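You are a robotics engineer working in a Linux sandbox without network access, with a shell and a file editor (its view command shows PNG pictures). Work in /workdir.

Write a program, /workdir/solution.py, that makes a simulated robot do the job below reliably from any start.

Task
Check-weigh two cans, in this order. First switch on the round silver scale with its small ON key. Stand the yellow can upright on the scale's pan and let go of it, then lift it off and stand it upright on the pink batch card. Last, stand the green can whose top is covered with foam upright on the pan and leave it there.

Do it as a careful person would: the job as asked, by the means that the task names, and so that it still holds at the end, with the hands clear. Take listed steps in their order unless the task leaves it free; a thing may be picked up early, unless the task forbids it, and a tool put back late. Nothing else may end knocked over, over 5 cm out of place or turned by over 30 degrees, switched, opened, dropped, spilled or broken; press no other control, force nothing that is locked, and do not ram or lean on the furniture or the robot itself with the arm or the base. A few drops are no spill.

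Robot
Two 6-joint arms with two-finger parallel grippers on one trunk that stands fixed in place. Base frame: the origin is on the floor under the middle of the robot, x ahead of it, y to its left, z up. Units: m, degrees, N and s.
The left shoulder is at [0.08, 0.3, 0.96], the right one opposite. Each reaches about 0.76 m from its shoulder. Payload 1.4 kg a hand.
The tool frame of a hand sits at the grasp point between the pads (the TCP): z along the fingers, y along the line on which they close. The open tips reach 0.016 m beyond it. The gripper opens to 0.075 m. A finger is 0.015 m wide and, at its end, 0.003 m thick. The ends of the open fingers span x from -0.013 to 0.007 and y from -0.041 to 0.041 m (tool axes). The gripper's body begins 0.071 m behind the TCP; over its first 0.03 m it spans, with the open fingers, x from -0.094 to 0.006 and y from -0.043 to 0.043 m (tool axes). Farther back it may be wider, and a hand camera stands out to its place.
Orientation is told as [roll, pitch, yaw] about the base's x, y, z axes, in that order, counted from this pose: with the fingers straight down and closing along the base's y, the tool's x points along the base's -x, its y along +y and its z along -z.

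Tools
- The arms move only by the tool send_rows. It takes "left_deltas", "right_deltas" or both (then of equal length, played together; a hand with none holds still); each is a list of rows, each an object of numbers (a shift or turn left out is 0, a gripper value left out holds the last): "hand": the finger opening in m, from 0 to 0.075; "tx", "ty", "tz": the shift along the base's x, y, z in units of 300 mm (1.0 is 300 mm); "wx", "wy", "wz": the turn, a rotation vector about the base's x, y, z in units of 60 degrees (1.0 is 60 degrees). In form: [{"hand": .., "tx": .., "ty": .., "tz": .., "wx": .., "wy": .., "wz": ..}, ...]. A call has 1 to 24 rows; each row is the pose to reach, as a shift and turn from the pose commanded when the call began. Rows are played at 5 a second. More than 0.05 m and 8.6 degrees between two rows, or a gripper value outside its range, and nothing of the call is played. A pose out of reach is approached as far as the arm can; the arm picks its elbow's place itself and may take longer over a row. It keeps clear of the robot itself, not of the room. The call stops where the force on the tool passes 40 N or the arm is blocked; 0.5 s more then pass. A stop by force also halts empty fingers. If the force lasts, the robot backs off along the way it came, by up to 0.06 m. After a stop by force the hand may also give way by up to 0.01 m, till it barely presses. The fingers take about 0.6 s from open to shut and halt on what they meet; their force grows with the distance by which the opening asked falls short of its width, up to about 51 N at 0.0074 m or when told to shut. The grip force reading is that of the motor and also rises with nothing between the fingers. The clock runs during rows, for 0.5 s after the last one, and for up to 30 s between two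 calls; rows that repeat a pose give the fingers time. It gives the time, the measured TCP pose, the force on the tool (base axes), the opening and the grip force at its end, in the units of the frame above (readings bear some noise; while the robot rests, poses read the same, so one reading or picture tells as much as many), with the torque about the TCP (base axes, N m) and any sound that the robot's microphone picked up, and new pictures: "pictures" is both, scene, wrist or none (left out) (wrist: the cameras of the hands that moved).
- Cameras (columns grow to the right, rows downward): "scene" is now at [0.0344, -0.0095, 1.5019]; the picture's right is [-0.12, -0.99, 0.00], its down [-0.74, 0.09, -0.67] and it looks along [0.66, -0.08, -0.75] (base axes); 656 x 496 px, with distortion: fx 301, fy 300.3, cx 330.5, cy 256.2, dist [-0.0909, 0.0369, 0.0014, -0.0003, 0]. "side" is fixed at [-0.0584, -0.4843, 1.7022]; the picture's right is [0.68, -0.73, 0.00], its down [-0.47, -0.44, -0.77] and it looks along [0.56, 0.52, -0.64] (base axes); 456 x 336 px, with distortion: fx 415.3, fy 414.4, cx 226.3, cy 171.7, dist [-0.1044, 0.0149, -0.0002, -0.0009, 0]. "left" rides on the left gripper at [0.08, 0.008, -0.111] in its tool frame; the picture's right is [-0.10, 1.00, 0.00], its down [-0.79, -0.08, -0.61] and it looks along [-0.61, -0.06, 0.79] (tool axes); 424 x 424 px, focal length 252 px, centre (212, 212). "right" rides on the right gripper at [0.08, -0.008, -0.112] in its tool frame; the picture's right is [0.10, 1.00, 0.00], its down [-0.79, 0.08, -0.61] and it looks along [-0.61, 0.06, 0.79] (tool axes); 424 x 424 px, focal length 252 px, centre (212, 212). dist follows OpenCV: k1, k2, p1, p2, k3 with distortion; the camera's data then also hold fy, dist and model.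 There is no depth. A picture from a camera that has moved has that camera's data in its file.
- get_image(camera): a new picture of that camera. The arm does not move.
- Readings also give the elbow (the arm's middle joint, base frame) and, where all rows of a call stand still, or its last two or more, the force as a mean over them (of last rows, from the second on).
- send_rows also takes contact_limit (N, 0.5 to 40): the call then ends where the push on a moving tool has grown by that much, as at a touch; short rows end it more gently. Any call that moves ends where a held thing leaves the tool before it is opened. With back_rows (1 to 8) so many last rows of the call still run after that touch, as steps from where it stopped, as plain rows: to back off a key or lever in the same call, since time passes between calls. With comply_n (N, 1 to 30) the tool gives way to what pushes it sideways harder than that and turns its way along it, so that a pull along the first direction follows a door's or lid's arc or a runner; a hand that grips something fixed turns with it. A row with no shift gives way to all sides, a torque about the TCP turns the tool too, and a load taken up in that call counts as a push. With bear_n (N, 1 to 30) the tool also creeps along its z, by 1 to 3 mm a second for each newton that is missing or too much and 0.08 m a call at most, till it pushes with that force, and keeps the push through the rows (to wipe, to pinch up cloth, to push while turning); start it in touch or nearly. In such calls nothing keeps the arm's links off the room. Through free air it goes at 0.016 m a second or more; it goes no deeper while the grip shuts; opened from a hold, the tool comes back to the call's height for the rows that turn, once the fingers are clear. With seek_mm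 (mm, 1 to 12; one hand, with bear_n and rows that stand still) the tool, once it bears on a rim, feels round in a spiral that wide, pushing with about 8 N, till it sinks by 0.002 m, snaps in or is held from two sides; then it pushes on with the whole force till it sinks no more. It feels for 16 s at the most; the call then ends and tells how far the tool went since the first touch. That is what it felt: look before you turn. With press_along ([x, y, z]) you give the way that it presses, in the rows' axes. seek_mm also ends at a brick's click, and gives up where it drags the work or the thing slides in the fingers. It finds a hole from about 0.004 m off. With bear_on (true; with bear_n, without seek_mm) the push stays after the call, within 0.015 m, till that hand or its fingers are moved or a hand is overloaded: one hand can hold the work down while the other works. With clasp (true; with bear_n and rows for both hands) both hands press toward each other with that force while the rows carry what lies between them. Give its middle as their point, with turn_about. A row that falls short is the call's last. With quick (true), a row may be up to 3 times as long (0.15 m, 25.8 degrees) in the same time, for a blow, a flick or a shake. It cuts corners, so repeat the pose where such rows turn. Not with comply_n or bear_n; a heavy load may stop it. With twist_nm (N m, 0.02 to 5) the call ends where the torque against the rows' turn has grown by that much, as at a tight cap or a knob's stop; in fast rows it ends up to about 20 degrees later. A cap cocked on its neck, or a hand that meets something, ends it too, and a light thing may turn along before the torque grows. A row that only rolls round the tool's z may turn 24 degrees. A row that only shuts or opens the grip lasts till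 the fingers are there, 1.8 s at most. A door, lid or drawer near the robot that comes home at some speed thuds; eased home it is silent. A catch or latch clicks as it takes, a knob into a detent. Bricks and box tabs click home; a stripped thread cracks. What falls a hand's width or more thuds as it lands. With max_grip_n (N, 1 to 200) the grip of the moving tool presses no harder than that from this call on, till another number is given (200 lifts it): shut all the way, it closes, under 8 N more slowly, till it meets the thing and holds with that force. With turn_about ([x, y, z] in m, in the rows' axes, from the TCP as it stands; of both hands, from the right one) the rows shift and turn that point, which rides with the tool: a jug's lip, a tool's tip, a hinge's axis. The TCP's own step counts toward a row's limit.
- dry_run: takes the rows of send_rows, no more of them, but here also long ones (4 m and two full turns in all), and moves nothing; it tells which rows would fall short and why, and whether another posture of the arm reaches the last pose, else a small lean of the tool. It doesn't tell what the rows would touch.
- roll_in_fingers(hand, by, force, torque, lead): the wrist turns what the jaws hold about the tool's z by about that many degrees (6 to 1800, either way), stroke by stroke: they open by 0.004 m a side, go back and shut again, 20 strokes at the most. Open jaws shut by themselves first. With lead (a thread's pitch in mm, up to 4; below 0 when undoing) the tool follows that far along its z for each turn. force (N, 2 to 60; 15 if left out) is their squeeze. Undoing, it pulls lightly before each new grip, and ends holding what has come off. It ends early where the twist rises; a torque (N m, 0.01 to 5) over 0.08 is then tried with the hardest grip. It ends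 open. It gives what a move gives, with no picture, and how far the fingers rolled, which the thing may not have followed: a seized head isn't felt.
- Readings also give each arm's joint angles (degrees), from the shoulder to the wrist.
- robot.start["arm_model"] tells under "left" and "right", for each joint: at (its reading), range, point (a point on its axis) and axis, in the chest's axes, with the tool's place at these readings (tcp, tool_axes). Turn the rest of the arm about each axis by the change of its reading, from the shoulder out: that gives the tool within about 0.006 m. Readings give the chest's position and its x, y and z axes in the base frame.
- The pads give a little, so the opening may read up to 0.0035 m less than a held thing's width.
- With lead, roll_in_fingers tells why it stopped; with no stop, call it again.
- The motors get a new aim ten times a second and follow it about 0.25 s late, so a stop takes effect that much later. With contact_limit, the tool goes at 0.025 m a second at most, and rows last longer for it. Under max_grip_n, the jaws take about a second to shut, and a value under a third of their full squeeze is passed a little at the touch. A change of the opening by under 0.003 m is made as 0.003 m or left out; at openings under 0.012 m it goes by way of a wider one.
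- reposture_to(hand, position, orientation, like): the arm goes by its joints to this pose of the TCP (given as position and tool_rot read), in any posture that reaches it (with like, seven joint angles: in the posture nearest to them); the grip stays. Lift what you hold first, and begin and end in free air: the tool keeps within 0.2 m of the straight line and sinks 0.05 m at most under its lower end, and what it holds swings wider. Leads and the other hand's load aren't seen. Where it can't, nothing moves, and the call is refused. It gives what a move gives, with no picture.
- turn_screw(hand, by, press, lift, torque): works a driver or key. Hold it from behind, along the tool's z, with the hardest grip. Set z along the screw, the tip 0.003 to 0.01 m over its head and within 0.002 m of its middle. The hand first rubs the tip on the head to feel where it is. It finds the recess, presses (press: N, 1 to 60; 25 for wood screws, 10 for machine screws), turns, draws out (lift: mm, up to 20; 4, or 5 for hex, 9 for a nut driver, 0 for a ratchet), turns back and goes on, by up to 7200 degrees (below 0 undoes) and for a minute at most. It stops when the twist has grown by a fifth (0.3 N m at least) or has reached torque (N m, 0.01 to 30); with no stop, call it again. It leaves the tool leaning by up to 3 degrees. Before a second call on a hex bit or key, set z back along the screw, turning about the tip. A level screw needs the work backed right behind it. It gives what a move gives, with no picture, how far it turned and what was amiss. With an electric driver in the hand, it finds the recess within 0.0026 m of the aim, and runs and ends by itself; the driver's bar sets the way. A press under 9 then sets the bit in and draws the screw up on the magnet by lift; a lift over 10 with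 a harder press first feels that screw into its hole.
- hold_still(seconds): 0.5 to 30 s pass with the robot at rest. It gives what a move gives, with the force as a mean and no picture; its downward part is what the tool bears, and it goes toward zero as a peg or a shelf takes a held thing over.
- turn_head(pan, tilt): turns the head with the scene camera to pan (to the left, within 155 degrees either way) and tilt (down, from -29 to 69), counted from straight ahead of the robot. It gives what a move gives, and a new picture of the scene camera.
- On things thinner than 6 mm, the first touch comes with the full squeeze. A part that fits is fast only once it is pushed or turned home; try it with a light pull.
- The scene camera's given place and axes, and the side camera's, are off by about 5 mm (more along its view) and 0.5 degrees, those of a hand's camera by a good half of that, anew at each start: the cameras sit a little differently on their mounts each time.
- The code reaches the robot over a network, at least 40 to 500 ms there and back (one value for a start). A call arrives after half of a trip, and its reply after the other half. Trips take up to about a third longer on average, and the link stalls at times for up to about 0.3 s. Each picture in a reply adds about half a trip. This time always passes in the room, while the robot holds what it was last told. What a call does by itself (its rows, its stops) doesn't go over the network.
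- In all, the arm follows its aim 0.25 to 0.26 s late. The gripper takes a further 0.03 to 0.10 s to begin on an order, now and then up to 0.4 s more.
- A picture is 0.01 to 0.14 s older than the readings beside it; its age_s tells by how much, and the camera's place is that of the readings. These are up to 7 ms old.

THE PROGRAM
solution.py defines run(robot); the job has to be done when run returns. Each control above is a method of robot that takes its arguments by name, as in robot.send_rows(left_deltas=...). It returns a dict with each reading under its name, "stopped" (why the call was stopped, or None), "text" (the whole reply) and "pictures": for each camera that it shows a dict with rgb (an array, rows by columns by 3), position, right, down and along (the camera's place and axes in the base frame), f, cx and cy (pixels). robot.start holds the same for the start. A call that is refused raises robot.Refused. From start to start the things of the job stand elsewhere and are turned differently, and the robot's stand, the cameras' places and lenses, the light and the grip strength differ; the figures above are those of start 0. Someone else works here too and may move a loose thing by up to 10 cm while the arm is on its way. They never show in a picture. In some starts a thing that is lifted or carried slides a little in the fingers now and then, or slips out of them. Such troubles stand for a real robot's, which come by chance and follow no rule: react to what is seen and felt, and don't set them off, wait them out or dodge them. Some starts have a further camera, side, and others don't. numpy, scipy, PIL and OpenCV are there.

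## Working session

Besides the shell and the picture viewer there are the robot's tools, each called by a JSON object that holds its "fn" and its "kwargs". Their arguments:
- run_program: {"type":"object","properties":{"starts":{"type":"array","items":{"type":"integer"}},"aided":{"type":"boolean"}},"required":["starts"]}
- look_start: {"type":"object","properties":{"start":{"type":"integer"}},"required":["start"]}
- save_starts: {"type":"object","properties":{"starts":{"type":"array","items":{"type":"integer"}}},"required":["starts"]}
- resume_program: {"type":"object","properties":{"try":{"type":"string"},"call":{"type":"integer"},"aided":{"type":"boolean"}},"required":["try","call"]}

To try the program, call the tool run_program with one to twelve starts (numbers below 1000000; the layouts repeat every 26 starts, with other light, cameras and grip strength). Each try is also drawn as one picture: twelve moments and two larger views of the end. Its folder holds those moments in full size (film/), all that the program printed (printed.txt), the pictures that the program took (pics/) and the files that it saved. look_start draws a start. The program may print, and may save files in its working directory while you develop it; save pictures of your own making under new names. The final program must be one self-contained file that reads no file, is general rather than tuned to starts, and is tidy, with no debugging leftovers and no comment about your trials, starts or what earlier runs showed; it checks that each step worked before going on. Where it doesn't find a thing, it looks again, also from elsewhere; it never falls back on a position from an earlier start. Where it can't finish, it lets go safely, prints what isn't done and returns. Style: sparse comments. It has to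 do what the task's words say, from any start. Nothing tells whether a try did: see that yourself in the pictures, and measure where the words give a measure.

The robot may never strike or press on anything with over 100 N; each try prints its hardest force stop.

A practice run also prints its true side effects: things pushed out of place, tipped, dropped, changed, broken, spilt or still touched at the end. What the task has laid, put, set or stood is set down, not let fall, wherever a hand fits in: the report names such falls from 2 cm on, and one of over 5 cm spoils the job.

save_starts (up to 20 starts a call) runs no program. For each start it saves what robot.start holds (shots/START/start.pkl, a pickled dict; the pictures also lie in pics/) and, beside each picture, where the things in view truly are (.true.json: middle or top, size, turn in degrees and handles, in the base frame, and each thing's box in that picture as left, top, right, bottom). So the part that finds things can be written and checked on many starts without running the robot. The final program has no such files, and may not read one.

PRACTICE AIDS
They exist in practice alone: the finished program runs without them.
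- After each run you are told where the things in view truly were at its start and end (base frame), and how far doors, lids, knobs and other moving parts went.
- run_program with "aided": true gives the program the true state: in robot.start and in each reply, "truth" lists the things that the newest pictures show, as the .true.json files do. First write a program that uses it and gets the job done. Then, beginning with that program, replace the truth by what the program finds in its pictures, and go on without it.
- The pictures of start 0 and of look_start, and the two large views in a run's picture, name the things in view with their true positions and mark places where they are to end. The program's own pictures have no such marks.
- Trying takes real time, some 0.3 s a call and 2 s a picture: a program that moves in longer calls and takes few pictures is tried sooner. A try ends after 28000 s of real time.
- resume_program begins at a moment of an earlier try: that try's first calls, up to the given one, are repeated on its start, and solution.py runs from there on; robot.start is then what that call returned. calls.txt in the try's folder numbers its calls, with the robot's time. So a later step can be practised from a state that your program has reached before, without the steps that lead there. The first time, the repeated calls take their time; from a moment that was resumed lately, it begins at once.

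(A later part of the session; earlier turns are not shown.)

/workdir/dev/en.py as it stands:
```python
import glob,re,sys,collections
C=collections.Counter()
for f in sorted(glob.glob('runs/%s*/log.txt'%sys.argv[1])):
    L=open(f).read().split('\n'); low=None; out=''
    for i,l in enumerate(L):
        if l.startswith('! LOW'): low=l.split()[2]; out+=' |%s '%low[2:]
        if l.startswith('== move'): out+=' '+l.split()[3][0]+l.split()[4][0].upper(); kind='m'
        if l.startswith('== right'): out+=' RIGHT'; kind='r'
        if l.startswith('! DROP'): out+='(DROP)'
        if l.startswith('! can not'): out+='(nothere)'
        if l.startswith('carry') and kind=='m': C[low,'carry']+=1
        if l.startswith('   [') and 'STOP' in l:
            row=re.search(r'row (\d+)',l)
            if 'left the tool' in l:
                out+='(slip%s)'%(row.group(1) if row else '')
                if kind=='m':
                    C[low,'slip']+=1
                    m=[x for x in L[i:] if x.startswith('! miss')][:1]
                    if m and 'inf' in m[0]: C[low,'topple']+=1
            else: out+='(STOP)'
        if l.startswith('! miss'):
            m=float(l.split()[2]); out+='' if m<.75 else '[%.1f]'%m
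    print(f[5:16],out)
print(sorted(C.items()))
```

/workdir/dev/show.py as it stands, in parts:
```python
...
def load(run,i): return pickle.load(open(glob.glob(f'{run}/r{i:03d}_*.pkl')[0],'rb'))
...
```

{"fn": "run_program", "kwargs": {"starts": [0,1,3,4,5,6], "aided": true}}

```text
start 0: the program ran to its end; ended at 201 s after 102 calls; force stops 0; side effects: sample can tipped; card tipped; card was pushed out of place; picture: runs/028_start0/film.png
truly, at the start (base frame, m): scale power key middle [0.576, -0.295, 0.924], slid to -0.0 (shut 0.0, open 0.002); pilsner can middle [0.398, 0.083, 0.978], turned -63.0 degrees; scale pan top [0.552, -0.213, 0.934], turned -90.0 degrees; batch card middle [0.546, 0.028, 0.901], turned -127.0 degrees; foamy dark ale can middle [0.541, 0.199, 0.978], turned 24.0 degrees; can tab middle [0.39, -0.482, 1.054], turned to -0.0 degrees (shut 0.0, open 85.0); can tab middle [0.39, -0.406, 1.054], turned to -0.0 degrees (shut 0.0, open 85.0); dark ale can middle [0.4, -0.479, 0.979], turned 26.0 degrees; dark ale can middle [0.398, -0.4, 0.978], turned 38.0 degrees; can tab middle [0.408, -0.548, 1.054], turned to -0.0 degrees (shut 0.0, open 85.0); dark ale can middle [0.401, -0.556, 0.979], turned -74.0 degrees; can tab middle [0.378, -0.321, 1.054], turned to -0.0 degrees (shut 0.0, open 85.0); dark ale can middle [0.386, -0.329, 0.978], turned 5.0 degrees; can tab middle [0.391, -0.627, 1.054], turned to -0.0 degrees (shut 0.0, open 85.0); can tab middle [0.408, 0.088, 1.054], turned to -0.0 degrees (shut 0.0, open 85.0); dark ale can middle [0.4, -0.623, 0.979], turned 172.0 degrees
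truly, at the end (base frame, m): scale power key middle [0.576, -0.295, 0.924], slid to -0.0 (shut 0.0, open 0.002); pilsner can middle [0.189, 0.087, 0.078], turned -152.0 degrees; scale pan top [0.552, -0.213, 0.934], turned -90.0 degrees; batch card middle [0.543, 0.014, 0.901], turned -159.0 degrees; foamy dark ale can middle [0.541, 0.199, 0.978], turned 24.0 degrees; can tab middle [0.39, -0.482, 1.054], turned to -0.0 degrees (shut 0.0, open 85.0); can tab middle [0.39, -0.406, 1.054], turned to -0.0 degrees (shut 0.0, open 85.0); can tab middle [0.408, -0.548, 1.054], turned to -0.0 degrees (shut 0.0, open 85.0); can tab middle [0.378, -0.321, 1.054], turned to -0.0 degrees (shut 0.0, open 85.0); dark ale can middle [0.4, -0.479, 0.979], turned 26.0 degrees; dark ale can middle [0.398, -0.4, 0.978], turned 38.0 degrees; can tab middle [0.391, -0.627, 1.054], turned to -0.0 degrees (shut 0.0, open 85.0); dark ale can middle [0.401, -0.556, 0.979], turned -74.0 degrees; dark ale can middle [0.386, -0.329, 0.978], turned 5.0 degrees; can tab middle [0.4, -0.267, 1.054], turned to -0.0 degrees (shut 0.0, open 85.0); dark ale can middle [0.4, -0.623, 0.979], turned 172.0 degrees
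truly, parts that move: scale power key slides from 0 (shut) to 2 (open) mm: -0 at the start, -0 to -0 on the way, -0 at the end; can tab turns from 0 (shut) to 85 (open) degrees: -0 at the start, -0 to -0 on the way, -0 at the end; can tab turns from 0 (shut) to 85 (open) degrees: -0 at the start, -0 to -0 on the way, -0 at the end; can tab turns from 0 (shut) to 85 (open) degrees: -0 at the start, -0 to -0 on the way, -0 at the end; can tab turns from 0 (shut) to 85 (open) degrees: -0 at the start, -0 to -0 on the way, -0 at the end; can tab turns from 0 (shut) to 85 (open) degrees: -0 at the start, -0 to -0 on the way, -0 at the end; can tab turns from 0 (shut) to 85 (open) degrees: -0 at the start, -0 to -0 on the way, -0 at the end; can tab turns from 0 (shut) to 85 (open) degrees: -0 at the start, -0 to -0 on the way, -0 at the end
Stopped could not find the yellow can

start 1: the program ran to its end; ended at 505 s after 218 calls; force stops 0; side effects: sample can tipped; sample can on the floor; sample can was dropped, not set down; picture: runs/028_start1/film.png
truly, at the start (base frame, m): scale power key middle [0.576, -0.295, 0.924], slid to -0.0 (shut 0.0, open 0.002); pilsner can middle [0.432, -0.015, 0.978], turned -123.0 degrees; scale pan top [0.552, -0.213, 0.934], turned -90.0 degrees; batch card middle [0.595, 0.066, 0.901], turned -89.0 degrees; foamy dark ale can middle [0.544, 0.261, 0.978], turned 135.0 degrees; can tab middle [0.39, -0.482, 1.054], turned to -0.0 degrees (shut 0.0, open 85.0); can tab middle [0.39, -0.406, 1.054], turned to -0.0 degrees (shut 0.0, open 85.0); dark ale can middle [0.4, -0.479, 0.979], turned 26.0 degrees; dark ale can middle [0.398, -0.4, 0.978], turned 38.0 degrees; dark ale can middle [0.401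, -0.556, 0.979], turned -74.0 degrees; can tab middle [0.378, -0.321, 1.054], turned to -0.0 degrees (shut 0.0, open 85.0); dark ale can middle [0.386, -0.329, 0.978], turned 5.0 degrees; can tab middle [0.391, -0.627, 1.054], turned to -0.0 degrees (shut 0.0, open 85.0); dark ale can middle [0.4, -0.623, 0.979], turned 172.0 degrees; can tab middle [0.4, -0.267, 1.054], turned to -0.0 degrees (shut 0.0, open 85.0); dark ale can middle [0.392, -0.259, 0.978], turned 125.0 degrees
truly, at the end (base frame, m): scale power key middle [0.578, -0.295, 0.924], slid to -0.0 (shut 0.0, open 0.002); pilsner can middle [1.577, 1.67, 0.033], turned -133.0 degrees; scale pan top [0.553, -0.213, 0.934], turned -89.0 degrees; batch card middle [0.61, 0.09, 0.901], turned -83.0 degrees; foamy dark ale can middle [0.544, 0.261, 0.978], turned 135.0 degrees; can tab middle [0.39, -0.482, 1.054], turned to -0.0 degrees (shut 0.0, open 85.0); can tab middle [0.39, -0.406, 1.054], turned to -0.0 degrees (shut 0.0, open 85.0); can tab middle [0.408, -0.548, 1.054], turned to -0.0 degrees (shut 0.0, open 85.0); can tab middle [0.378, -0.321, 1.054], turned to -0.0 degrees (shut 0.0, open 85.0); dark ale can middle [0.4, -0.479, 0.979], turned 26.0 degrees; dark ale can middle [0.398, -0.4, 0.978], turned 38.0 degrees; can tab middle [0.391, -0.627, 1.054], turned to -0.0 degrees (shut 0.0, open 85.0); dark ale can middle [0.401, -0.556, 0.979], turned -74.0 degrees; dark ale can middle [0.386, -0.329, 0.978], turned 5.0 degrees; can tab middle [0.4, -0.267, 1.054], turned to -0.0 degrees (shut 0.0, open 85.0); dark ale can middle [0.4, -0.623, 0.979], turned 172.0 degrees
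truly, parts that move: scale power key slides from 0 (shut) to 2 (open) mm: -0 at the start, -0 to -0 on the way, -0 at the end; can tab turns from 0 (shut) to 85 (open) degrees: -0 at the start, -0 to -0 on the way, -0 at the end; can tab turns from 0 (shut) to 85 (open) degrees: -0 at the start, -0 to -0 on the way, -0 at the end; can tab turns from 0 (shut) to 85 (open) degrees: -0 at the start, -0 to -0 on the way, -0 at the end; can tab turns from 0 (shut) to 85 (open) degrees: -0 at the start, -0 to -0 on the way, -0 at the end; can tab turns from 0 (shut) to 85 (open) degrees: -0 at the start, -0 to -0 on the way, -0 at the end; can tab turns from 0 (shut) to 85 (open) degrees: -0 at the start, -0 to -0 on the way, -0 at the end; can tab turns from 0 (shut) to 85 (open) degrees: -0 at the start, -0 to -0 on the way, -0 at the end
Stopped could not find the yellow can

start 3: the program ran to its end; ended at 704 s after 309 calls; force stops 0; side effects: card was pushed out of place; picture: runs/028_start3/film.png
truly, at the start (base frame, m): pilsner can middle [0.406, -0.145, 0.978], turned 138.0 degrees; scale pan top [0.552, -0.413, 0.934], turned -90.0 degrees; batch card middle [0.563, -0.255, 0.901], turned -4.0 degrees; foamy dark ale can middle [0.589, -0.124, 0.978], turned -123.0 degrees; can tab middle [0.4, -0.467, 1.054], turned to -0.0 degrees (shut 0.0, open 85.0); dark ale can middle [0.392, -0.459, 0.978], turned 125.0 degrees; dark ale can middle [0.386, -0.529, 0.978], turned 5.0 degrees; can tab middle [0.39, -0.606, 1.054], turned to -0.0 degrees (shut 0.0, open 85.0); dark ale can middle [0.398, -0.6, 0.978], turned 38.0 degrees; dark ale can middle [0.4, -0.679, 0.979], turned 26.0 degrees; dark ale can middle [0.401, -0.756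, 0.979], turned -74.0 degrees; can tab middle [0.399, -0.153, 1.054], turned to -0.0 degrees (shut 0.0, open 85.0); digital scale middle [0.566, -0.43, 0.917], turned 41.0 degrees; dark ale can middle [0.4, -0.823, 0.979], turned 172.0 degrees; red stop button middle [0.7, 0.383, 0.967], slid to -0.0 (shut 0.0, open 0.005)
truly, at the end (base frame, m): pilsner can middle [0.56, -0.171, 0.981], turned 104.0 degrees; scale pan top [0.552, -0.414, 0.934], turned -90.0 degrees; batch card middle [0.553, -0.168, 0.901], turned 4.0 degrees; foamy dark ale can middle [0.55, -0.416, 1.012], turned 26.0 degrees; can tab middle [0.378, -0.521, 1.054], turned to -0.0 degrees (shut 0.0, open 85.0); can tab middle [0.4, -0.467, 1.054], turned to -0.0 degrees (shut 0.0, open 85.0); dark ale can middle [0.392, -0.459, 0.978], turned 125.0 degrees; can tab middle [0.39, -0.606, 1.054], turned to -0.0 degrees (shut 0.0, open 85.0); dark ale can middle [0.386, -0.529, 0.978], turned 5.0 degrees; dark ale can middle [0.398, -0.6, 0.978], turned 38.0 degrees; can tab middle [0.39, -0.682, 1.054], turned to -0.0 degrees (shut 0.0, open 85.0); dark ale can middle [0.4, -0.679, 0.979], turned 26.0 degrees; can tab middle [0.408, -0.748, 1.054], turned to -0.0 degrees (shut 0.0, open 85.0); dark ale can middle [0.401, -0.756, 0.979], turned -74.0 degrees; digital scale middle [0.567, -0.43, 0.917], turned 41.0 degrees; can tab middle [0.55, -0.174, 1.056], turned to -0.0 degrees (shut 0.0, open 85.0)
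truly, parts that move: can tab turns from 0 (shut) to 85 (open) degrees: -0 at the start, -0 to -0 on the way, -0 at the end; can tab turns from 0 (shut) to 85 (open) degrees: -0 at the start, -0 to -0 on the way, -0 at the end; can tab turns from 0 (shut) to 85 (open) degrees: -0 at the start, -0 to -0 on the way, -0 at the end; red stop button slides from 0 (shut) to 5 (open) mm: -0 at the start, -0 to -0 on the way, -0 at the end; can tab turns from 0 (shut) to 85 (open) degrees: -0 at the start, -0 to -0 on the way, -0 at the end; can tab turns from 0 (shut) to 85 (open) degrees: -0 at the start, -0 to -0 on the way, -0 at the end; can tab turns from 0 (shut) to 85 (open) degrees: -0 at the start, -0 to -0 on the way, -0 at the end; scale power key slides from 0 (shut) to 2 (open) mm: -0 at the start, -0 to -0 on the way, -0 at the end
Done.

start 4: the program ran to its end; ended at 1165 s after 503 calls; force stops 0; side effects: foamy tipped; card was pushed out of place; foamy was dropped, not set down; picture: runs/028_start4/film.png
truly, at the start (base frame, m): scale power key middle [0.576, -0.295, 0.924], slid to -0.0 (shut 0.0, open 0.002); pilsner can middle [0.395, 0.086, 0.978], turned 40.0 degrees; scale pan top [0.552, -0.213, 0.934], turned -90.0 degrees; batch card middle [0.597, -0.04, 0.901], turned 0.0 degrees; foamy dark ale can middle [0.593, 0.094, 0.978], turned 28.0 degrees; can tab middle [0.39, -0.482, 1.054], turned to -0.0 degrees (shut 0.0, open 85.0); can tab middle [0.39, -0.406, 1.054], turned to -0.0 degrees (shut 0.0, open 85.0); dark ale can middle [0.4, -0.479, 0.979], turned 26.0 degrees; dark ale can middle [0.398, -0.4, 0.978], turned 38.0 degrees; can tab middle [0.408, -0.548, 1.054], turned to -0.0 degrees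 (shut 0.0, open 85.0); dark ale can middle [0.401, -0.556, 0.979], turned -74.0 degrees; can tab middle [0.378, -0.321, 1.054], turned to -0.0 degrees (shut 0.0, open 85.0); dark ale can middle [0.386, -0.329, 0.978], turned 5.0 degrees; can tab middle [0.391, -0.627, 1.054], turned to -0.0 degrees (shut 0.0, open 85.0); can tab middle [0.388, 0.094, 1.054], turned to -0.0 degrees (shut 0.0, open 85.0); dark ale can middle [0.4, -0.623, 0.979], turned 172.0 degrees
truly, at the end (base frame, m): scale power key middle [0.573, -0.296, 0.924], slid to -0.0 (shut 0.0, open 0.002); pilsner can middle [0.613, 0.061, 0.981], turned 71.0 degrees; scale pan top [0.551, -0.213, 0.934], turned -91.0 degrees; batch card middle [0.599, 0.037, 0.901], turned 0.0 degrees; foamy dark ale can middle [0.412, -0.009, 0.933], turned 177.0 degrees; can tab middle [0.39, -0.482, 1.054], turned to -0.0 degrees (shut 0.0, open 85.0); can tab middle [0.39, -0.406, 1.054], turned to -0.0 degrees (shut 0.0, open 85.0); can tab middle [0.408, -0.548, 1.054], turned to -0.0 degrees (shut 0.0, open 85.0); can tab middle [0.378, -0.321, 1.054], turned to -0.0 degrees (shut 0.0, open 85.0); dark ale can middle [0.4, -0.479, 0.979], turned 26.0 degrees; can tab middle [0.391, -0.627, 1.054], turned to -0.0 degrees (shut 0.0, open 85.0); dark ale can middle [0.398, -0.4, 0.978], turned 38.0 degrees; dark ale can middle [0.401, -0.556, 0.979], turned -74.0 degrees; dark ale can middle [0.386, -0.329, 0.978], turned 5.0 degrees; can tab middle [0.4, -0.267, 1.054], turned to -0.0 degrees (shut 0.0, open 85.0); dark ale can middle [0.4, -0.623, 0.979], turned 172.0 degrees
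truly, parts that move: scale power key slides from 0 (shut) to 2 (open) mm: -0 at the start, -0 to -0 on the way, -0 at the end; can tab turns from 0 (shut) to 85 (open) degrees: -0 at the start, -0 to -0 on the way, -0 at the end; can tab turns from 0 (shut) to 85 (open) degrees: -0 at the start, -0 to -0 on the way, -0 at the end; can tab turns from 0 (shut) to 85 (open) degrees: -0 at the start, -0 to -0 on the way, -0 at the end; can tab turns from 0 (shut) to 85 (open) degrees: -0 at the start, -0 to -0 on the way, -0 at the end; can tab turns from 0 (shut) to 85 (open) degrees: -0 at the start, -0 to -0 on the way, -0 at the end; can tab turns from 0 (shut) to 85 (open) degrees: -0 at the start, -0 to -0 on the way, -0 at the end; can tab turns from 0 (shut) to 85 (open) degrees: -0 at the start, -0 to -0 on the way, -0 at the end
Stopped the foamy green can would not stand on the scale

start 5: the program ran to its end; ended at 668 s after 270 calls; force stops 0; side effects: sample can tipped; sample can on the floor; sample can was dropped, not set down; picture: runs/028_start5/film.png
truly, at the start (base frame, m): scale power key middle [0.676, -0.245, 0.924], slid to -0.0 (shut 0.0, open 0.002); pilsner can middle [0.545, 0.065, 0.978], turned 39.0 degrees; scale pan top [0.652, -0.163, 0.934], turned -90.0 degrees; batch card middle [0.685, 0.079, 0.901], turned -84.0 degrees; foamy dark ale can middle [0.659, 0.231, 0.978], turned -103.0 degrees; dark ale can middle [0.486, -0.279, 0.978], turned 5.0 degrees; dark ale can middle [0.498, -0.35, 0.978], turned 38.0 degrees; dark ale can middle [0.492, -0.209, 0.978], turned 125.0 degrees; can tab middle [0.478, -0.271, 1.054], turned to -0.0 degrees (shut 0.0, open 85.0); dark ale can middle [0.5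, -0.429, 0.979], turned 26.0 degrees; can tab middle [0.49, -0.356, 1.054], turned to -0.0 degrees (shut 0.0, open 85.0); can tab middle [0.5, -0.217, 1.054], turned to -0.0 degrees (shut 0.0, open 85.0); can tab middle [0.49, -0.432, 1.054], turned to -0.0 degrees (shut 0.0, open 85.0); dark ale can middle [0.501, -0.506, 0.979], turned -74.0 degrees; can tab middle [0.538, 0.073, 1.054], turned to -0.0 degrees (shut 0.0, open 85.0); can tab middle [0.508, -0.498, 1.054], turned to -0.0 degrees (shut 0.0, open 85.0)
truly, at the end (base frame, m): pilsner can middle [0.4, 0.265, 0.033], turned -163.0 degrees; scale pan top [0.652, -0.163, 0.934], turned -90.0 degrees; batch card middle [0.687, 0.111, 0.901], turned -69.0 degrees; foamy dark ale can middle [0.659, 0.231, 0.978], turned -103.0 degrees; can tab middle [0.49, -0.432, 1.054], turned to -0.0 degrees (shut 0.0, open 85.0); can tab middle [0.49, -0.356, 1.054], turned to -0.0 degrees (shut 0.0, open 85.0); can tab middle [0.508, -0.498, 1.054], turned to -0.0 degrees (shut 0.0, open 85.0); can tab middle [0.491, -0.577, 1.054], turned to -0.0 degrees (shut 0.0, open 85.0); dark ale can middle [0.5, -0.429, 0.979], turned 26.0 degrees; dark ale can middle [0.501, -0.506, 0.979], turned -74.0 degrees; can tab middle [0.478, -0.271, 1.054], turned to -0.0 degrees (shut 0.0, open 85.0); dark ale can middle [0.498, -0.35, 0.978], turned 38.0 degrees; dark ale can middle [0.5, -0.573, 0.979], turned 172.0 degrees; can tab middle [0.508, -0.647, 1.054], turned to -0.0 degrees (shut 0.0, open 85.0); dark ale can middle [0.486, -0.279, 0.978], turned 5.0 degrees; dark ale can middle [0.501, -0.639, 0.979], turned -98.0 degrees
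truly, parts that move: scale power key slides from 0 (shut) to 2 (open) mm: -0 at the start, -0 to -0 on the way, -0 at the end; can tab turns from 0 (shut) to 85 (open) degrees: -0 at the start, -0 to -0 on the way, -0 at the end; can tab turns from 0 (shut) to 85 (open) degrees: -0 at the start, -0 to -0 on the way, -0 at the end; can tab turns from 0 (shut) to 85 (open) degrees: -0 at the start, -0 to -0 on the way, -0 at the end; can tab turns from 0 (shut) to 85 (open) degrees: -0 at the start, -0 to -0 on the way, -0 at the end; can tab turns from 0 (shut) to 85 (open) degrees: -0 at the start, -0 to -0 on the way, -0 at the end; can tab turns from 0 (shut) to 85 (open) degrees: -0 at the start, -0 to -0 on the way, -0 at the end; can tab turns from 0 (shut) to 85 (open) degrees: -0 at the start, -0 to -0 on the way, -0 at the end
Stopped could not find the yellow can

start 6: the program ran to its end; ended at 366 s after 153 calls; force stops 0; side effects: sample can tipped; card tipped; card was pushed out of place; sample can was dropped, not set down; picture: runs/028_start6/film.png
truly, at the start (base frame, m): scale power key middle [0.676, -0.195, 0.924], slid to -0.0 (shut 0.0, open 0.002); pilsner can middle [0.538, 0.19, 0.978], turned -58.0 degrees; scale pan top [0.652, -0.113, 0.934], turned -90.0 degrees; batch card middle [0.697, 0.06, 0.901], turned 0.0 degrees; foamy dark ale can middle [0.645, 0.217, 0.978], turned -149.0 degrees; dark ale can middle [0.486, -0.229, 0.978], turned 5.0 degrees; dark ale can middle [0.498, -0.3, 0.978], turned 38.0 degrees; dark ale can middle [0.492, -0.159, 0.978], turned 125.0 degrees; can tab middle [0.478, -0.221, 1.054], turned to -0.0 degrees (shut 0.0, open 85.0); can tab middle [0.547, 0.196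, 1.054], turned to -0.0 degrees (shut 0.0, open 85.0); dark ale can middle [0.5, -0.379, 0.979], turned 26.0 degrees; can tab middle [0.49, -0.306, 1.054], turned to -0.0 degrees (shut 0.0, open 85.0); can tab middle [0.5, -0.167, 1.054], turned to -0.0 degrees (shut 0.0, open 85.0); can tab middle [0.49, -0.382, 1.054], turned to -0.0 degrees (shut 0.0, open 85.0); dark ale can middle [0.501, -0.456, 0.979], turned -74.0 degrees; can tab middle [0.508, -0.448, 1.054], turned to -0.0 degrees (shut 0.0, open 85.0)
truly, at the end (base frame, m): scale power key middle [0.676, -0.196, 0.924], slid to -0.0 (shut 0.0, open 0.002); pilsner can middle [0.653, 0.105, 0.935], turned -177.0 degrees; scale pan top [0.652, -0.113, 0.934], turned -90.0 degrees; batch card middle [0.689, 0.099, 0.901], turned -16.0 degrees; foamy dark ale can middle [0.645, 0.217, 0.978], turned -149.0 degrees; can tab middle [0.491, -0.527, 1.054], turned to -0.0 degrees (shut 0.0, open 85.0); can tab middle [0.49, -0.382, 1.054], turned to -0.0 degrees (shut 0.0, open 85.0); can tab middle [0.508, -0.448, 1.054], turned to -0.0 degrees (shut 0.0, open 85.0); can tab middle [0.49, -0.306, 1.054], turned to -0.0 degrees (shut 0.0, open 85.0); dark ale can middle [0.501, -0.456, 0.979], turned -74.0 degrees; can tab middle [0.508, -0.597, 1.054], turned to -0.0 degrees (shut 0.0, open 85.0); dark ale can middle [0.5, -0.523, 0.979], turned 172.0 degrees; dark ale can middle [0.5, -0.379, 0.979], turned 26.0 degrees; dark ale can middle [0.501, -0.589, 0.979], turned -98.0 degrees; dark ale can middle [0.498, -0.3, 0.978], turned 38.0 degrees; can tab middle [0.478, -0.221, 1.054], turned to -0.0 degrees (shut 0.0, open 85.0)
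truly, parts that move: scale power key slides from 0 (shut) to 2 (open) mm: -0 at the start, -0 to -0 on the way, -0 at the end; can tab turns from 0 (shut) to 85 (open) degrees: -0 at the start, -0 to -0 on the way, -0 at the end; can tab turns from 0 (shut) to 85 (open) degrees: -0 at the start, -0 to -0 on the way, -0 at the end; can tab turns from 0 (shut) to 85 (open) degrees: -0 at the start, -0 to -0 on the way, -0 at the end; can tab turns from 0 (shut) to 85 (open) degrees: -0 at the start, -0 to -0 on the way, -0 at the end; can tab turns from 0 (shut) to 85 (open) degrees: -0 at the start, -0 to -0 on the way, -0 at the end; can tab turns from 0 (shut) to 85 (open) degrees: -0 at the start, -0 to -0 on the way, -0 at the end; can tab turns from 0 (shut) to 85 (open) degrees: -0 at the start, -0 to -0 on the way, -0 at the end
Stopped no hand has room to move the yellow can
```

```bash
cd /workdir; sed -i "s/        if l.startswith('! can not')/        if l.startswith('! DROP'): out+='(DROP)'\n        if l.startswith('! can not')/" dev/en.py; python3 dev/en.py 028; for s in 0 1 3 4 5 6; do echo "## $s"; grep -e '^! DROP' -e '^== right' -e 'pic.*scene.*\(pilsn\|foamy\)' -e STOP runs/028_start$s/log.txt | awk '/DROP/{d=1} d' | sed -E 's/^== right.*/R/; s/^! DROP.*/\nD/; s/ *pic ([0-9]+) scene/p\1/; s/scale \[[^]]*\] None;?//; s/pilsn/Y/; s/foamy/G/; s/batch/C/; s/[][,]//g; s/^ +[0-9]+[lr].*STOP.*: (.{25}).*/STOP \1/' | tr '\n' '|' | sed 's/||D/\nD/g' | cut -c1-330; echo; done
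```

```text
028_start0/  |022  pR(DROP)[10.5] pR(nothere)[inf] RIGHT[inf] RIGHT
028_start1/  |022  pR(DROP)[inf] RIGHT[8.4] pR |022  cR(DROP)[inf] RIGHT[4.2] cL |022  pR(DROP)[inf] RIGHT[7.8] pR |022  cR(DROP)
028_start3/  |022  pR(DROP)[inf] RIGHT[inf] RIGHT[9.7] pR |022  cR(DROP)[5.1] cR |022  pR(DROP)[inf] RIGHT[8.1] pR |022  cR(DROP)[inf] RIGHT[3.2] cR |022  pL[5.9] pR(DROP)[inf] RIGHT[7.0] pR
028_start4/  |022  pR(DROP)[inf] RIGHT(nothere)[inf] RIGHT(nothere)[inf] RIGHT(nothere)[inf] RIGHT(nothere)[inf] RIGHT[inf] RIGHT[9.0] pR |022  cR(DROP)[inf] RIGHT[inf] RIGHT[4.6] cR |022  pR(DROP)[inf] RIGHT[inf] RIGHT[9.5] pR |022  cR(DROP)[inf] RIGHT[5.3] cR |022  pL(DROP)[inf] RIGHT[inf] RIGHT[inf] RIGHT[inf] RIGHT[inf] RIGHT[inf] RIGHT[inf] RIGHT[inf] RIGHT[inf] RIGHT[inf] RIGHT[inf] RIGHT[inf]
028_start5/  |022  pR(DROP)[inf] RIGHT[inf] RIGHT[8.9] pR |022  cR(DROP)[inf] RIGHT[inf] RIGHT[10.1] cL[1.3] cL |022  pR(DROP)[inf] RIGHT[6.3] pR |022  cR(DROP)
028_start6/  |022  pR(DROP)[inf] RIGHT[inf] RIGHT[12.1] pR |022  cL(DROP)[5.3] cL |022  pL(DROP)[inf] RIGHT
[(('0.022', 'carry'), 41)]
## 0
|D|p13 Y 402 61 978 0|R|p21 Y 411 69 933 90|R|p25 Y 189 87 78 90|

## 1
|D|p13 Y 402 -7 933 90|R|p22 Y 425 1 979 0|p29 Y 550 -209 1012 0
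D|p30 Y 542 1 933 90|R|p39 Y 534 -50 979 0|p46 Y 592 67 981 1
D|p47 Y 481 -11 933 90; |R|p56 Y 485 8 979 0
D|p64 Y 1369 1450 33 90; C 610 90 901 0|p65 Y 1532 1623 33 90|p66 Y 1577 1670 33 90|

## 3
|D|p13 Y 401 -273 933 90|R|p17 Y 429 -149 933 90|R|p26 Y 424 -152 979 0|p33 Y 554 -422 1012 0
D|p34 Y 539 -284 978 0; C 554 -214 901 0|p38 Y 540 -284 979 0|p46 Y 550 -220 981 1
D|p47 Y 544 -197 935 90; C 556 -196 901 0; G 599 -85 978 0|R|p56 Y 428 -205 979 0|p63 Y 553 -412 1012 0
D|p64 Y 507 -162 935 90; C 553 -168 901 0|R|p73 Y 427 -151 979 0|p81 G 599 -85 979 0|p88 G 472 -258 979 0
D|p89  G 426 -239 933 90|R|p99 G 417 -257 979 0|

## 4
|D|p13 Y 404 -58 933 90|R|R|R|R|R|p25 Y 406 28 933 90|R|p30 Y 411 14 978 0|p34 Y 411 15 979 0
D|p42 Y 579 -18 935 90;  C 598 -18 901 0; G 589 108 978 0|R|p51 Y 411 27 933 90|R|p60 Y 411 3 979 0|p67 Y 594 -12 981 0
D|p68 Y 482 43 933 90; C 599 37 901 0|R|p72 Y 468 57 933 90; C 598 37 909 8|R|p77 Y 460 53 978 0|p81 Y 460 53 979 0
D|p90 Y 498 -6 933 90|R|p95 Y 468 -42 978 0|p99 Y 468 -42 979 0|p101 Y 595 37 981 0|p106 G 589 108 979 0
D|p107 Y 613 61 981 0; G 407 -10 933 90|R|p111 G 405 -9 933 90|R|p115 G 414 -10 933 90|R|p119 G 413 -10 933 90|R|R|R|R|R|R|p143 G 412 -9 933 90|R|R|

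## 5
|D|p13 Y 527 29 933 90|R|p17 Y 515 42 933 90|R|p26 Y 529 60 979 0|p33 Y 647 -161 1012 1
D|p34 Y 612 54 933 90|R|p38 Y 515 223 933 90|R|p47 Y 527 222 979 0
D|p61 Y 627 71 933 90|R|p70 Y 585 4 979 0
D|p78 Y 400 265 33 90; C 687 111 901 0|

## 6
|D|p13 Y 575 111 933 90|R|p17 Y 523 225 933 90|R|p26 Y 517 226 979 1|p34 Y 652 -104 1012 0
D|p35 Y 678 5 978 0; C 694 77 901 180|p39 Y 678 3 979 1|p46 Y 696 83 981 0
D|p47 Y 653 105 935 90; C 689 99 901 180|R|
```

```bash
cd /workdir && grep -A400 '^! DROP' runs/028_start0/log.txt | grep -v -e '^   \[[0-9]*[lr][0-9]*\] [-0-9 ]*|[^[]*$' -e 'see green' -e '  card' -e '  scale' -e travel -e stroke | cut -c1-200 | head -48
```

```text
! DROP [ 0.4192  0.0574  1.0892 25.6045 71.3893  1.8581]
   pic 13 scene pilsn [402, 61, 978] 0
  see yellow [0.4069 0.0621 0.9   ] 0.65
  fallen [0.4832 0.0757 0.933 ] [-0.9818 -0.1901  0.    ] 0.4789 0.0
! miss 10.46 0
== move yellow pan right [ 0.4069  0.0621  1.022  31.2283 65.      0.    ] None 0.029
   pic 14 right 
can [0.4066 0.069  0.9032] [-0.004   0.0073  1.    ] 0.94 aim [0.4061 0.0698 1.0252]
   pic 15 right pilsn [405, 62, 979] 2
can [0.41   0.065  0.9039] [0.0129 0.0109 0.9999] 0.9 aim [0.4115 0.0663 1.0259]
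   pic 16 right pilsn [492, 84, 933] 90; batch [543, 14, 901] 180
can [0.4091 0.0618 0.8854] [-0.0136 -0.0061  0.9999] 0.17 aim [0.4074 0.061  1.0073]
! can not there 0.1706 [-0.0041 -0.0053 -0.0185]
   pic 17 scene 
  see yellow [0.4469 0.0735 0.9   ] 0.6
  fallen [0.4158 0.0643 0.933 ] [0.9667 0.256  0.    ] 0.7626 0.0
! miss inf 0
== right yellow left [ 0.5009  0.0869  0.933  14.8311 35.      0.    ] [  0.425    0.0547   0.933  -75.1689  35.       0.    ] [0.4025 0.1397 0.933 ] [ 0.256  -0.9667  0.    ] 0.0208
   pic 18 left 
can [0.4157 0.0615 0.9372] [ 0.9804  0.1967 -0.0107] 0.84 aim [0.502  0.0788 0.9362]
   pic 19 left 
can [0.4166 0.0635 0.9354] [0.9784 0.2048 0.0284] 0.68 aim [0.5027 0.0816 0.9379]
   pic 20 left 
can [0.4029 0.0603 0.939 ] [ 0.9627  0.2438 -0.1174] 0.48 aim [0.4877 0.0818 0.9287]
carry [[0.503, 0.081, 0.959, 13.538, 35.304, 0.847], [0.501, 0.083, 0.98, 11.32, 35.228, 0.635], [0.487, 0.071, 0.979, -4.692, 35.152, 0.424], [0.472, 0.082, 0.985, -33.317, 35.076, 0.212], [0.425, 0.
HOP {'hand': 'left', 'held': [0.5033, 0.0813, 0.9371, 13.538242348918672, 35.3044367472599, 0.8473331225250171], 'foot': [0.41579477501325857, 0.06433768676447243, 0.933], 'leave': [0.4250427048537508
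   pic 21 scene pilsn [411, 69, 933] 90
  see yellow [0.3911 0.1048 0.9   ] 0.33
  fallen [0.3867 0.1446 0.933 ] [ 0.2948 -0.9556  0.    ] 0.9191 0.0
! miss inf 0
== right yellow right [  0.4126   0.0605   0.933   90.5254  26.1702 161.6056] [ 0.4226  0.0638  0.988  31.0971 65.      0.    ] [0.4226 0.0638 0.9   ] [0. 0. 1.] 0.0178
   pic 22 right 
can [0.3824 0.1524 0.9345] [ 0.3301 -0.9436  0.0245] 0.96 aim [0.4115 0.0694 0.9366]
   pic 23 right 
can [0.3831 0.1496 0.9349] [ 0.3323 -0.9431  0.0077] 0.94 aim [0.4123 0.0666 0.9356]
   pic 24 right pilsn [360, 66, 933] 90
can [0.3603 0.157  0.9399] [-0.0426 -0.999  -0.0116] 0.64 aim [0.3566 0.0691 0.9389]
   [167r4] 401 56 922 101 23 171 | res -13 -3 -15 6 -2 6 | F 6 0 4 w0.0  ['heard: thud']
   pic 25 scene pilsn [189, 87, 78] 90
  see yellow [0.2759 0.3643 0.9   ] 0.16
  fallen [0.2207 0.2509 0.933 ] [0.3834 0.9236 0.    ] 0.1777 0.0
   pic 26 scene 
  see yellow [0.2758 0.3643 0.9   ] 0.17
  fallen [0.2472 0.2918 0.933 ] [0.2236 0.9747 0.    ] 0.1903 0.0
   pic 27 scene 
  see yellow [0.26   0.3519 0.9   ] 0.2
  fallen [0.2901 0.3426 0.933 ] [-1.     -0.0095  0.    ] 0.2819 0.0
   pic 28 scene 
```

```bash
cd /workdir && grep -A30 '^! DROP' runs/028_start0/log.txt | cut -c1-150 | sed -n '2,30p'; python3 - <<'E'
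import pickle,glob,numpy as np
from PIL import Image
def g(r,n): return pickle.load(open(glob.glob(f'runs/{r}/r{n:03d}_*.pkl')[0],'rb'))
W=Image.new('RGB',(1272,424))
for i,n in enumerate((14,15,16)):
    d=g('028_start0',n); W.paste(Image.fromarray(d['pictures']['right']['rgb']),(424*i,0)); print(d['arms']['right']['shift'],d['arms']['right']['opening'])
W.save('dev/o.png')
E
```

```text
   [77r14] 357 27 1149 26 72 2 | res -3 -1 -1 0 0 0 | F 3 3 1 w0.0  
right travel [  0.24  -0.46   1.15 -35.    50.     0.  ] least 0.075 2
   [82r22] 241 -460 1148 -35 50 0 | res -1 0 2 0 0 0 | F 1 3 -4 w0.0  
   pic 13 scene pilsn [402, 61, 978] 0
  see yellow [0.4069 0.0621 0.9   ] 0.65
  fallen [0.4832 0.0757 0.933 ] [-0.9818 -0.1901  0.    ] 0.4789 0.0
  see green [0.5392 0.2024 0.9   ] 0.58
  card [ 0.5474  0.0289 51.9211] 0.8335
  scale [  0.5569  -0.2106 -49.9326] 0.8908
! miss 10.46 0
== move yellow pan right [ 0.4069  0.0621  1.022  31.2283 65.      0.    ] None 0.029
right travel [ 0.334  0.018  1.042 31.228 65.     0.   ] least 0.034 2
   [88r22] 334 12 1039 30 64 0 | res 0 6 3 1 1 0 | F -2 -4 -2 w0.0  
   pic 14 right 
can [0.4066 0.069  0.9032] [-0.004   0.0073  1.    ] 0.94 aim [0.4061 0.0698 1.0252]
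   [90r7] 358 45 1027 32 65 0 | res 3 4 2 0 1 0 | F -3 -3 -2 w0.0  
   [92r2] 359 46 1024 32 65 0 | res 6 2 3 0 1 0 | F -4 -3 -1 w0.0  
   [92r2] 362 44 1026 31 65 0 | res 5 1 2 -1 1 0 | F -3 -2 -2 w0.0  
   pic 15 right pilsn [405, 62, 979] 2
can [0.41   0.065  0.9039] [0.0129 0.0109 0.9999] 0.9 aim [0.4115 0.0663 1.0259]
   [95r5] 393 52 1026 30 65 0 | res 3 3 2 0 1 0 | F -3 -2 -2 w0.0  
   [96r2] 392 53 1026 31 65 0 | res 2 3 2 1 0 0 | F -2 -3 -1 w0.0  
   pic 16 right pilsn [492, 84, 933] 90; batch [543, 14, 901] 180
can [0.4091 0.0618 0.8854] [-0.0136 -0.0061  0.9999] 0.17 aim [0.4074 0.061  1.0073]
! can not there 0.1706 [-0.0041 -0.0053 -0.0185]
   [100r14] 336 23 1095 31 66 0 | res -2 -2 -2 0 0 0 | F 2 2 2 w0.0  
right travel [  0.24  -0.46   1.15 -35.    50.     0.  ] least 0.034 2
   [105r22] 241 -461 1148 -35 50 0 | res -1 1 2 0 0 0 | F 1 2 -2 w0.0  
   pic 17 scene 
[ 0.00141139  0.00064102 -0.00409912] 0.0
[ 0.00141139  0.00064102 -0.00409912] 0.0
[ 0.00141139  0.00064102 -0.00409912] 0.0
```

View /workdir/dev/o.png

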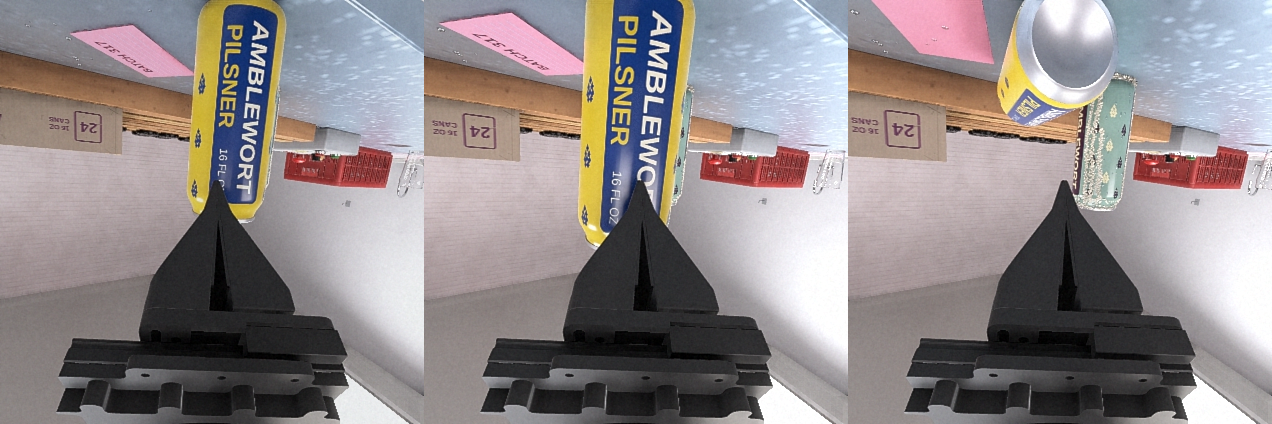

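```bash
cd /workdir && f=runs/028_start4/log.txt; grep -A22 '^! DROP' $f | head -23 | grep -e '^can' -e '^!' -e '==' -e fallen -e pic | cut -c1-180; echo; n=$(grep -n '^== right green' $f | head -1 | cut -d: -f1); sed -n "$((n-7)),$((n+30))p" $f | grep -v -e travel -e 'see y' -e ' card'| cut -c1-215
```

```text
! DROP [  0.5134  -0.1244   1.1145 -19.8596  67.3564   4.6945]
   pic 13 scene pilsn [404, -58, 933] 90
  fallen [ 0.4654 -0.1048  0.933 ] [-0.8169  0.5768  0.    ] 0.6859 0.0
! miss inf 0
== right yellow left [  0.4091  -0.065    0.933  -65.8168  29.4017 -34.1568] [  0.4275  -0.0004   0.933  -65.8168  29.4017 -34.1568] [ 0.4838 -0.0402  0.933 ] [-0.8169  0.5768  0. 
   pic 14 left 
can [ 0.3625 -0.0563  0.9245] [ 0.8312 -0.5543  0.0427] 0.79 aim [ 0.4357 -0.1051  0.9282]
! can not there 0.7946 [ 0.0266 -0.0401 -0.0048]
   pic 15 scene 
  fallen [ 0.4653 -0.1051  0.933 ] [-0.8158  0.5784  0.    ] 0.6871 0.0

   [850l16] 233 468 1143 35 47 0 | res 7 -8 7 0 3 0 | F -1 0 -4 w75.0  
   pic 107 scene pilsn [613, 61, 981] 0; foamy [407, -10, 933] 90
  see green None 0.0
  fallen [ 0.3961 -0.094   0.933 ] [0.0509 0.9987 0.    ] 0.7128 0.0017
! miss inf 0
== right green left [   0.4005   -0.0061    0.933   -62.7662   41.5538 -142.1802] [  0.4197   0.0051   0.988  -39.3497  55.       0.    ] [0.4197 0.0051 0.9   ] [0. 0. 1.] 0.0078
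   [855l14] 299 263 1082 -15 44 -71 | res 8 -7 2 3 1 3 | F 0 0 2 w75.0  
   [858l14] 366 54 1009 -65 43 -144 | res 8 -10 8 2 -2 2 | F -3 1 -2 w75.0  
   pic 108 left 
can [ 0.4085 -0.0932  0.9509] [ 0.0047  1.     -0.0071] 0.73 aim [ 0.4089 -0.0052  0.9503]
   [861l7] 390 24 990 -62 43 -143 | res 10 -9 7 3 -2 3 | F -2 2 -1 w75.0  
   [862l2] 394 24 992 -61 42 -143 | res 8 -7 4 3 -2 3 | F -1 2 -1 w75.0  
   [863l2] 394 24 992 -61 43 -142 | res 6 -5 1 3 -2 2 | F 1 -1 1 w75.0  
   pic 109 left 
can [ 0.4059 -0.0962  0.9547] [ 0.018   0.9981 -0.0589] 0.68 aim [ 0.4074 -0.0083  0.9495]
   [865l5] 400 4 969 -61 42 -143 | res 6 -4 -1 3 -3 2 | F 3 -2 2 w75.0  
   pic 110 left 
can [ 0.4094 -0.1052  0.9432] [-0.042   0.9977  0.0532] 0.68 aim [ 0.4057 -0.0174  0.9479]
   [867l5] 402 -2 956 -61 42 -143 | res 10 -20 -9 3 -2 2 | F -1 1 1 w75.0  ['left hand out of reach, approached as far as the arm can: row 3 (row 3: joint 6 at its end (1 is at the shoulder); short by 0.011 m and 1.
   [871l14] 376 47 1031 -61 41 -143 | res -1 1 10 0 1 1 | F 0 -1 -3 w75.0  
   [874l14] 305 261 1092 -12 46 -70 | res -1 1 6 0 0 1 | F 0 -1 -2 w75.0  
   [878l14] 241 459 1148 35 50 0 | res -1 1 2 0 0 0 | F 1 -1 -2 w75.0  
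   pic 111 scene foamy [405, -9, 933] 90
  see green None 0.0
  fallen [ 0.3934 -0.0938  0.933 ] [0.0616 0.9981 0.    ] 0.714 0.0002
! miss inf 0
== right green left [   0.3988   -0.006     0.933   -63.3793   41.5538 -142.1802] [  0.4197   0.0051   0.988  -39.3497  55.       0.    ] [0.4197 0.0051 0.9   ] [0. 0. 1.] 0.0078
   [882l14] 303 260 1086 -12 46 -68 | res 2 -1 0 -1 0 0 | F -1 2 2 w75.0  
   [886l14] 373 46 1011 -63 41 -142 | res 1 -2 6 -1 1 0 | F -5 2 -2 w75.0  
   pic 112 left 
can [ 0.4039 -0.0956  0.9542] [ 0.0303  0.9979 -0.0579] 0.75 aim [ 0.4066 -0.0078  0.9491]
```

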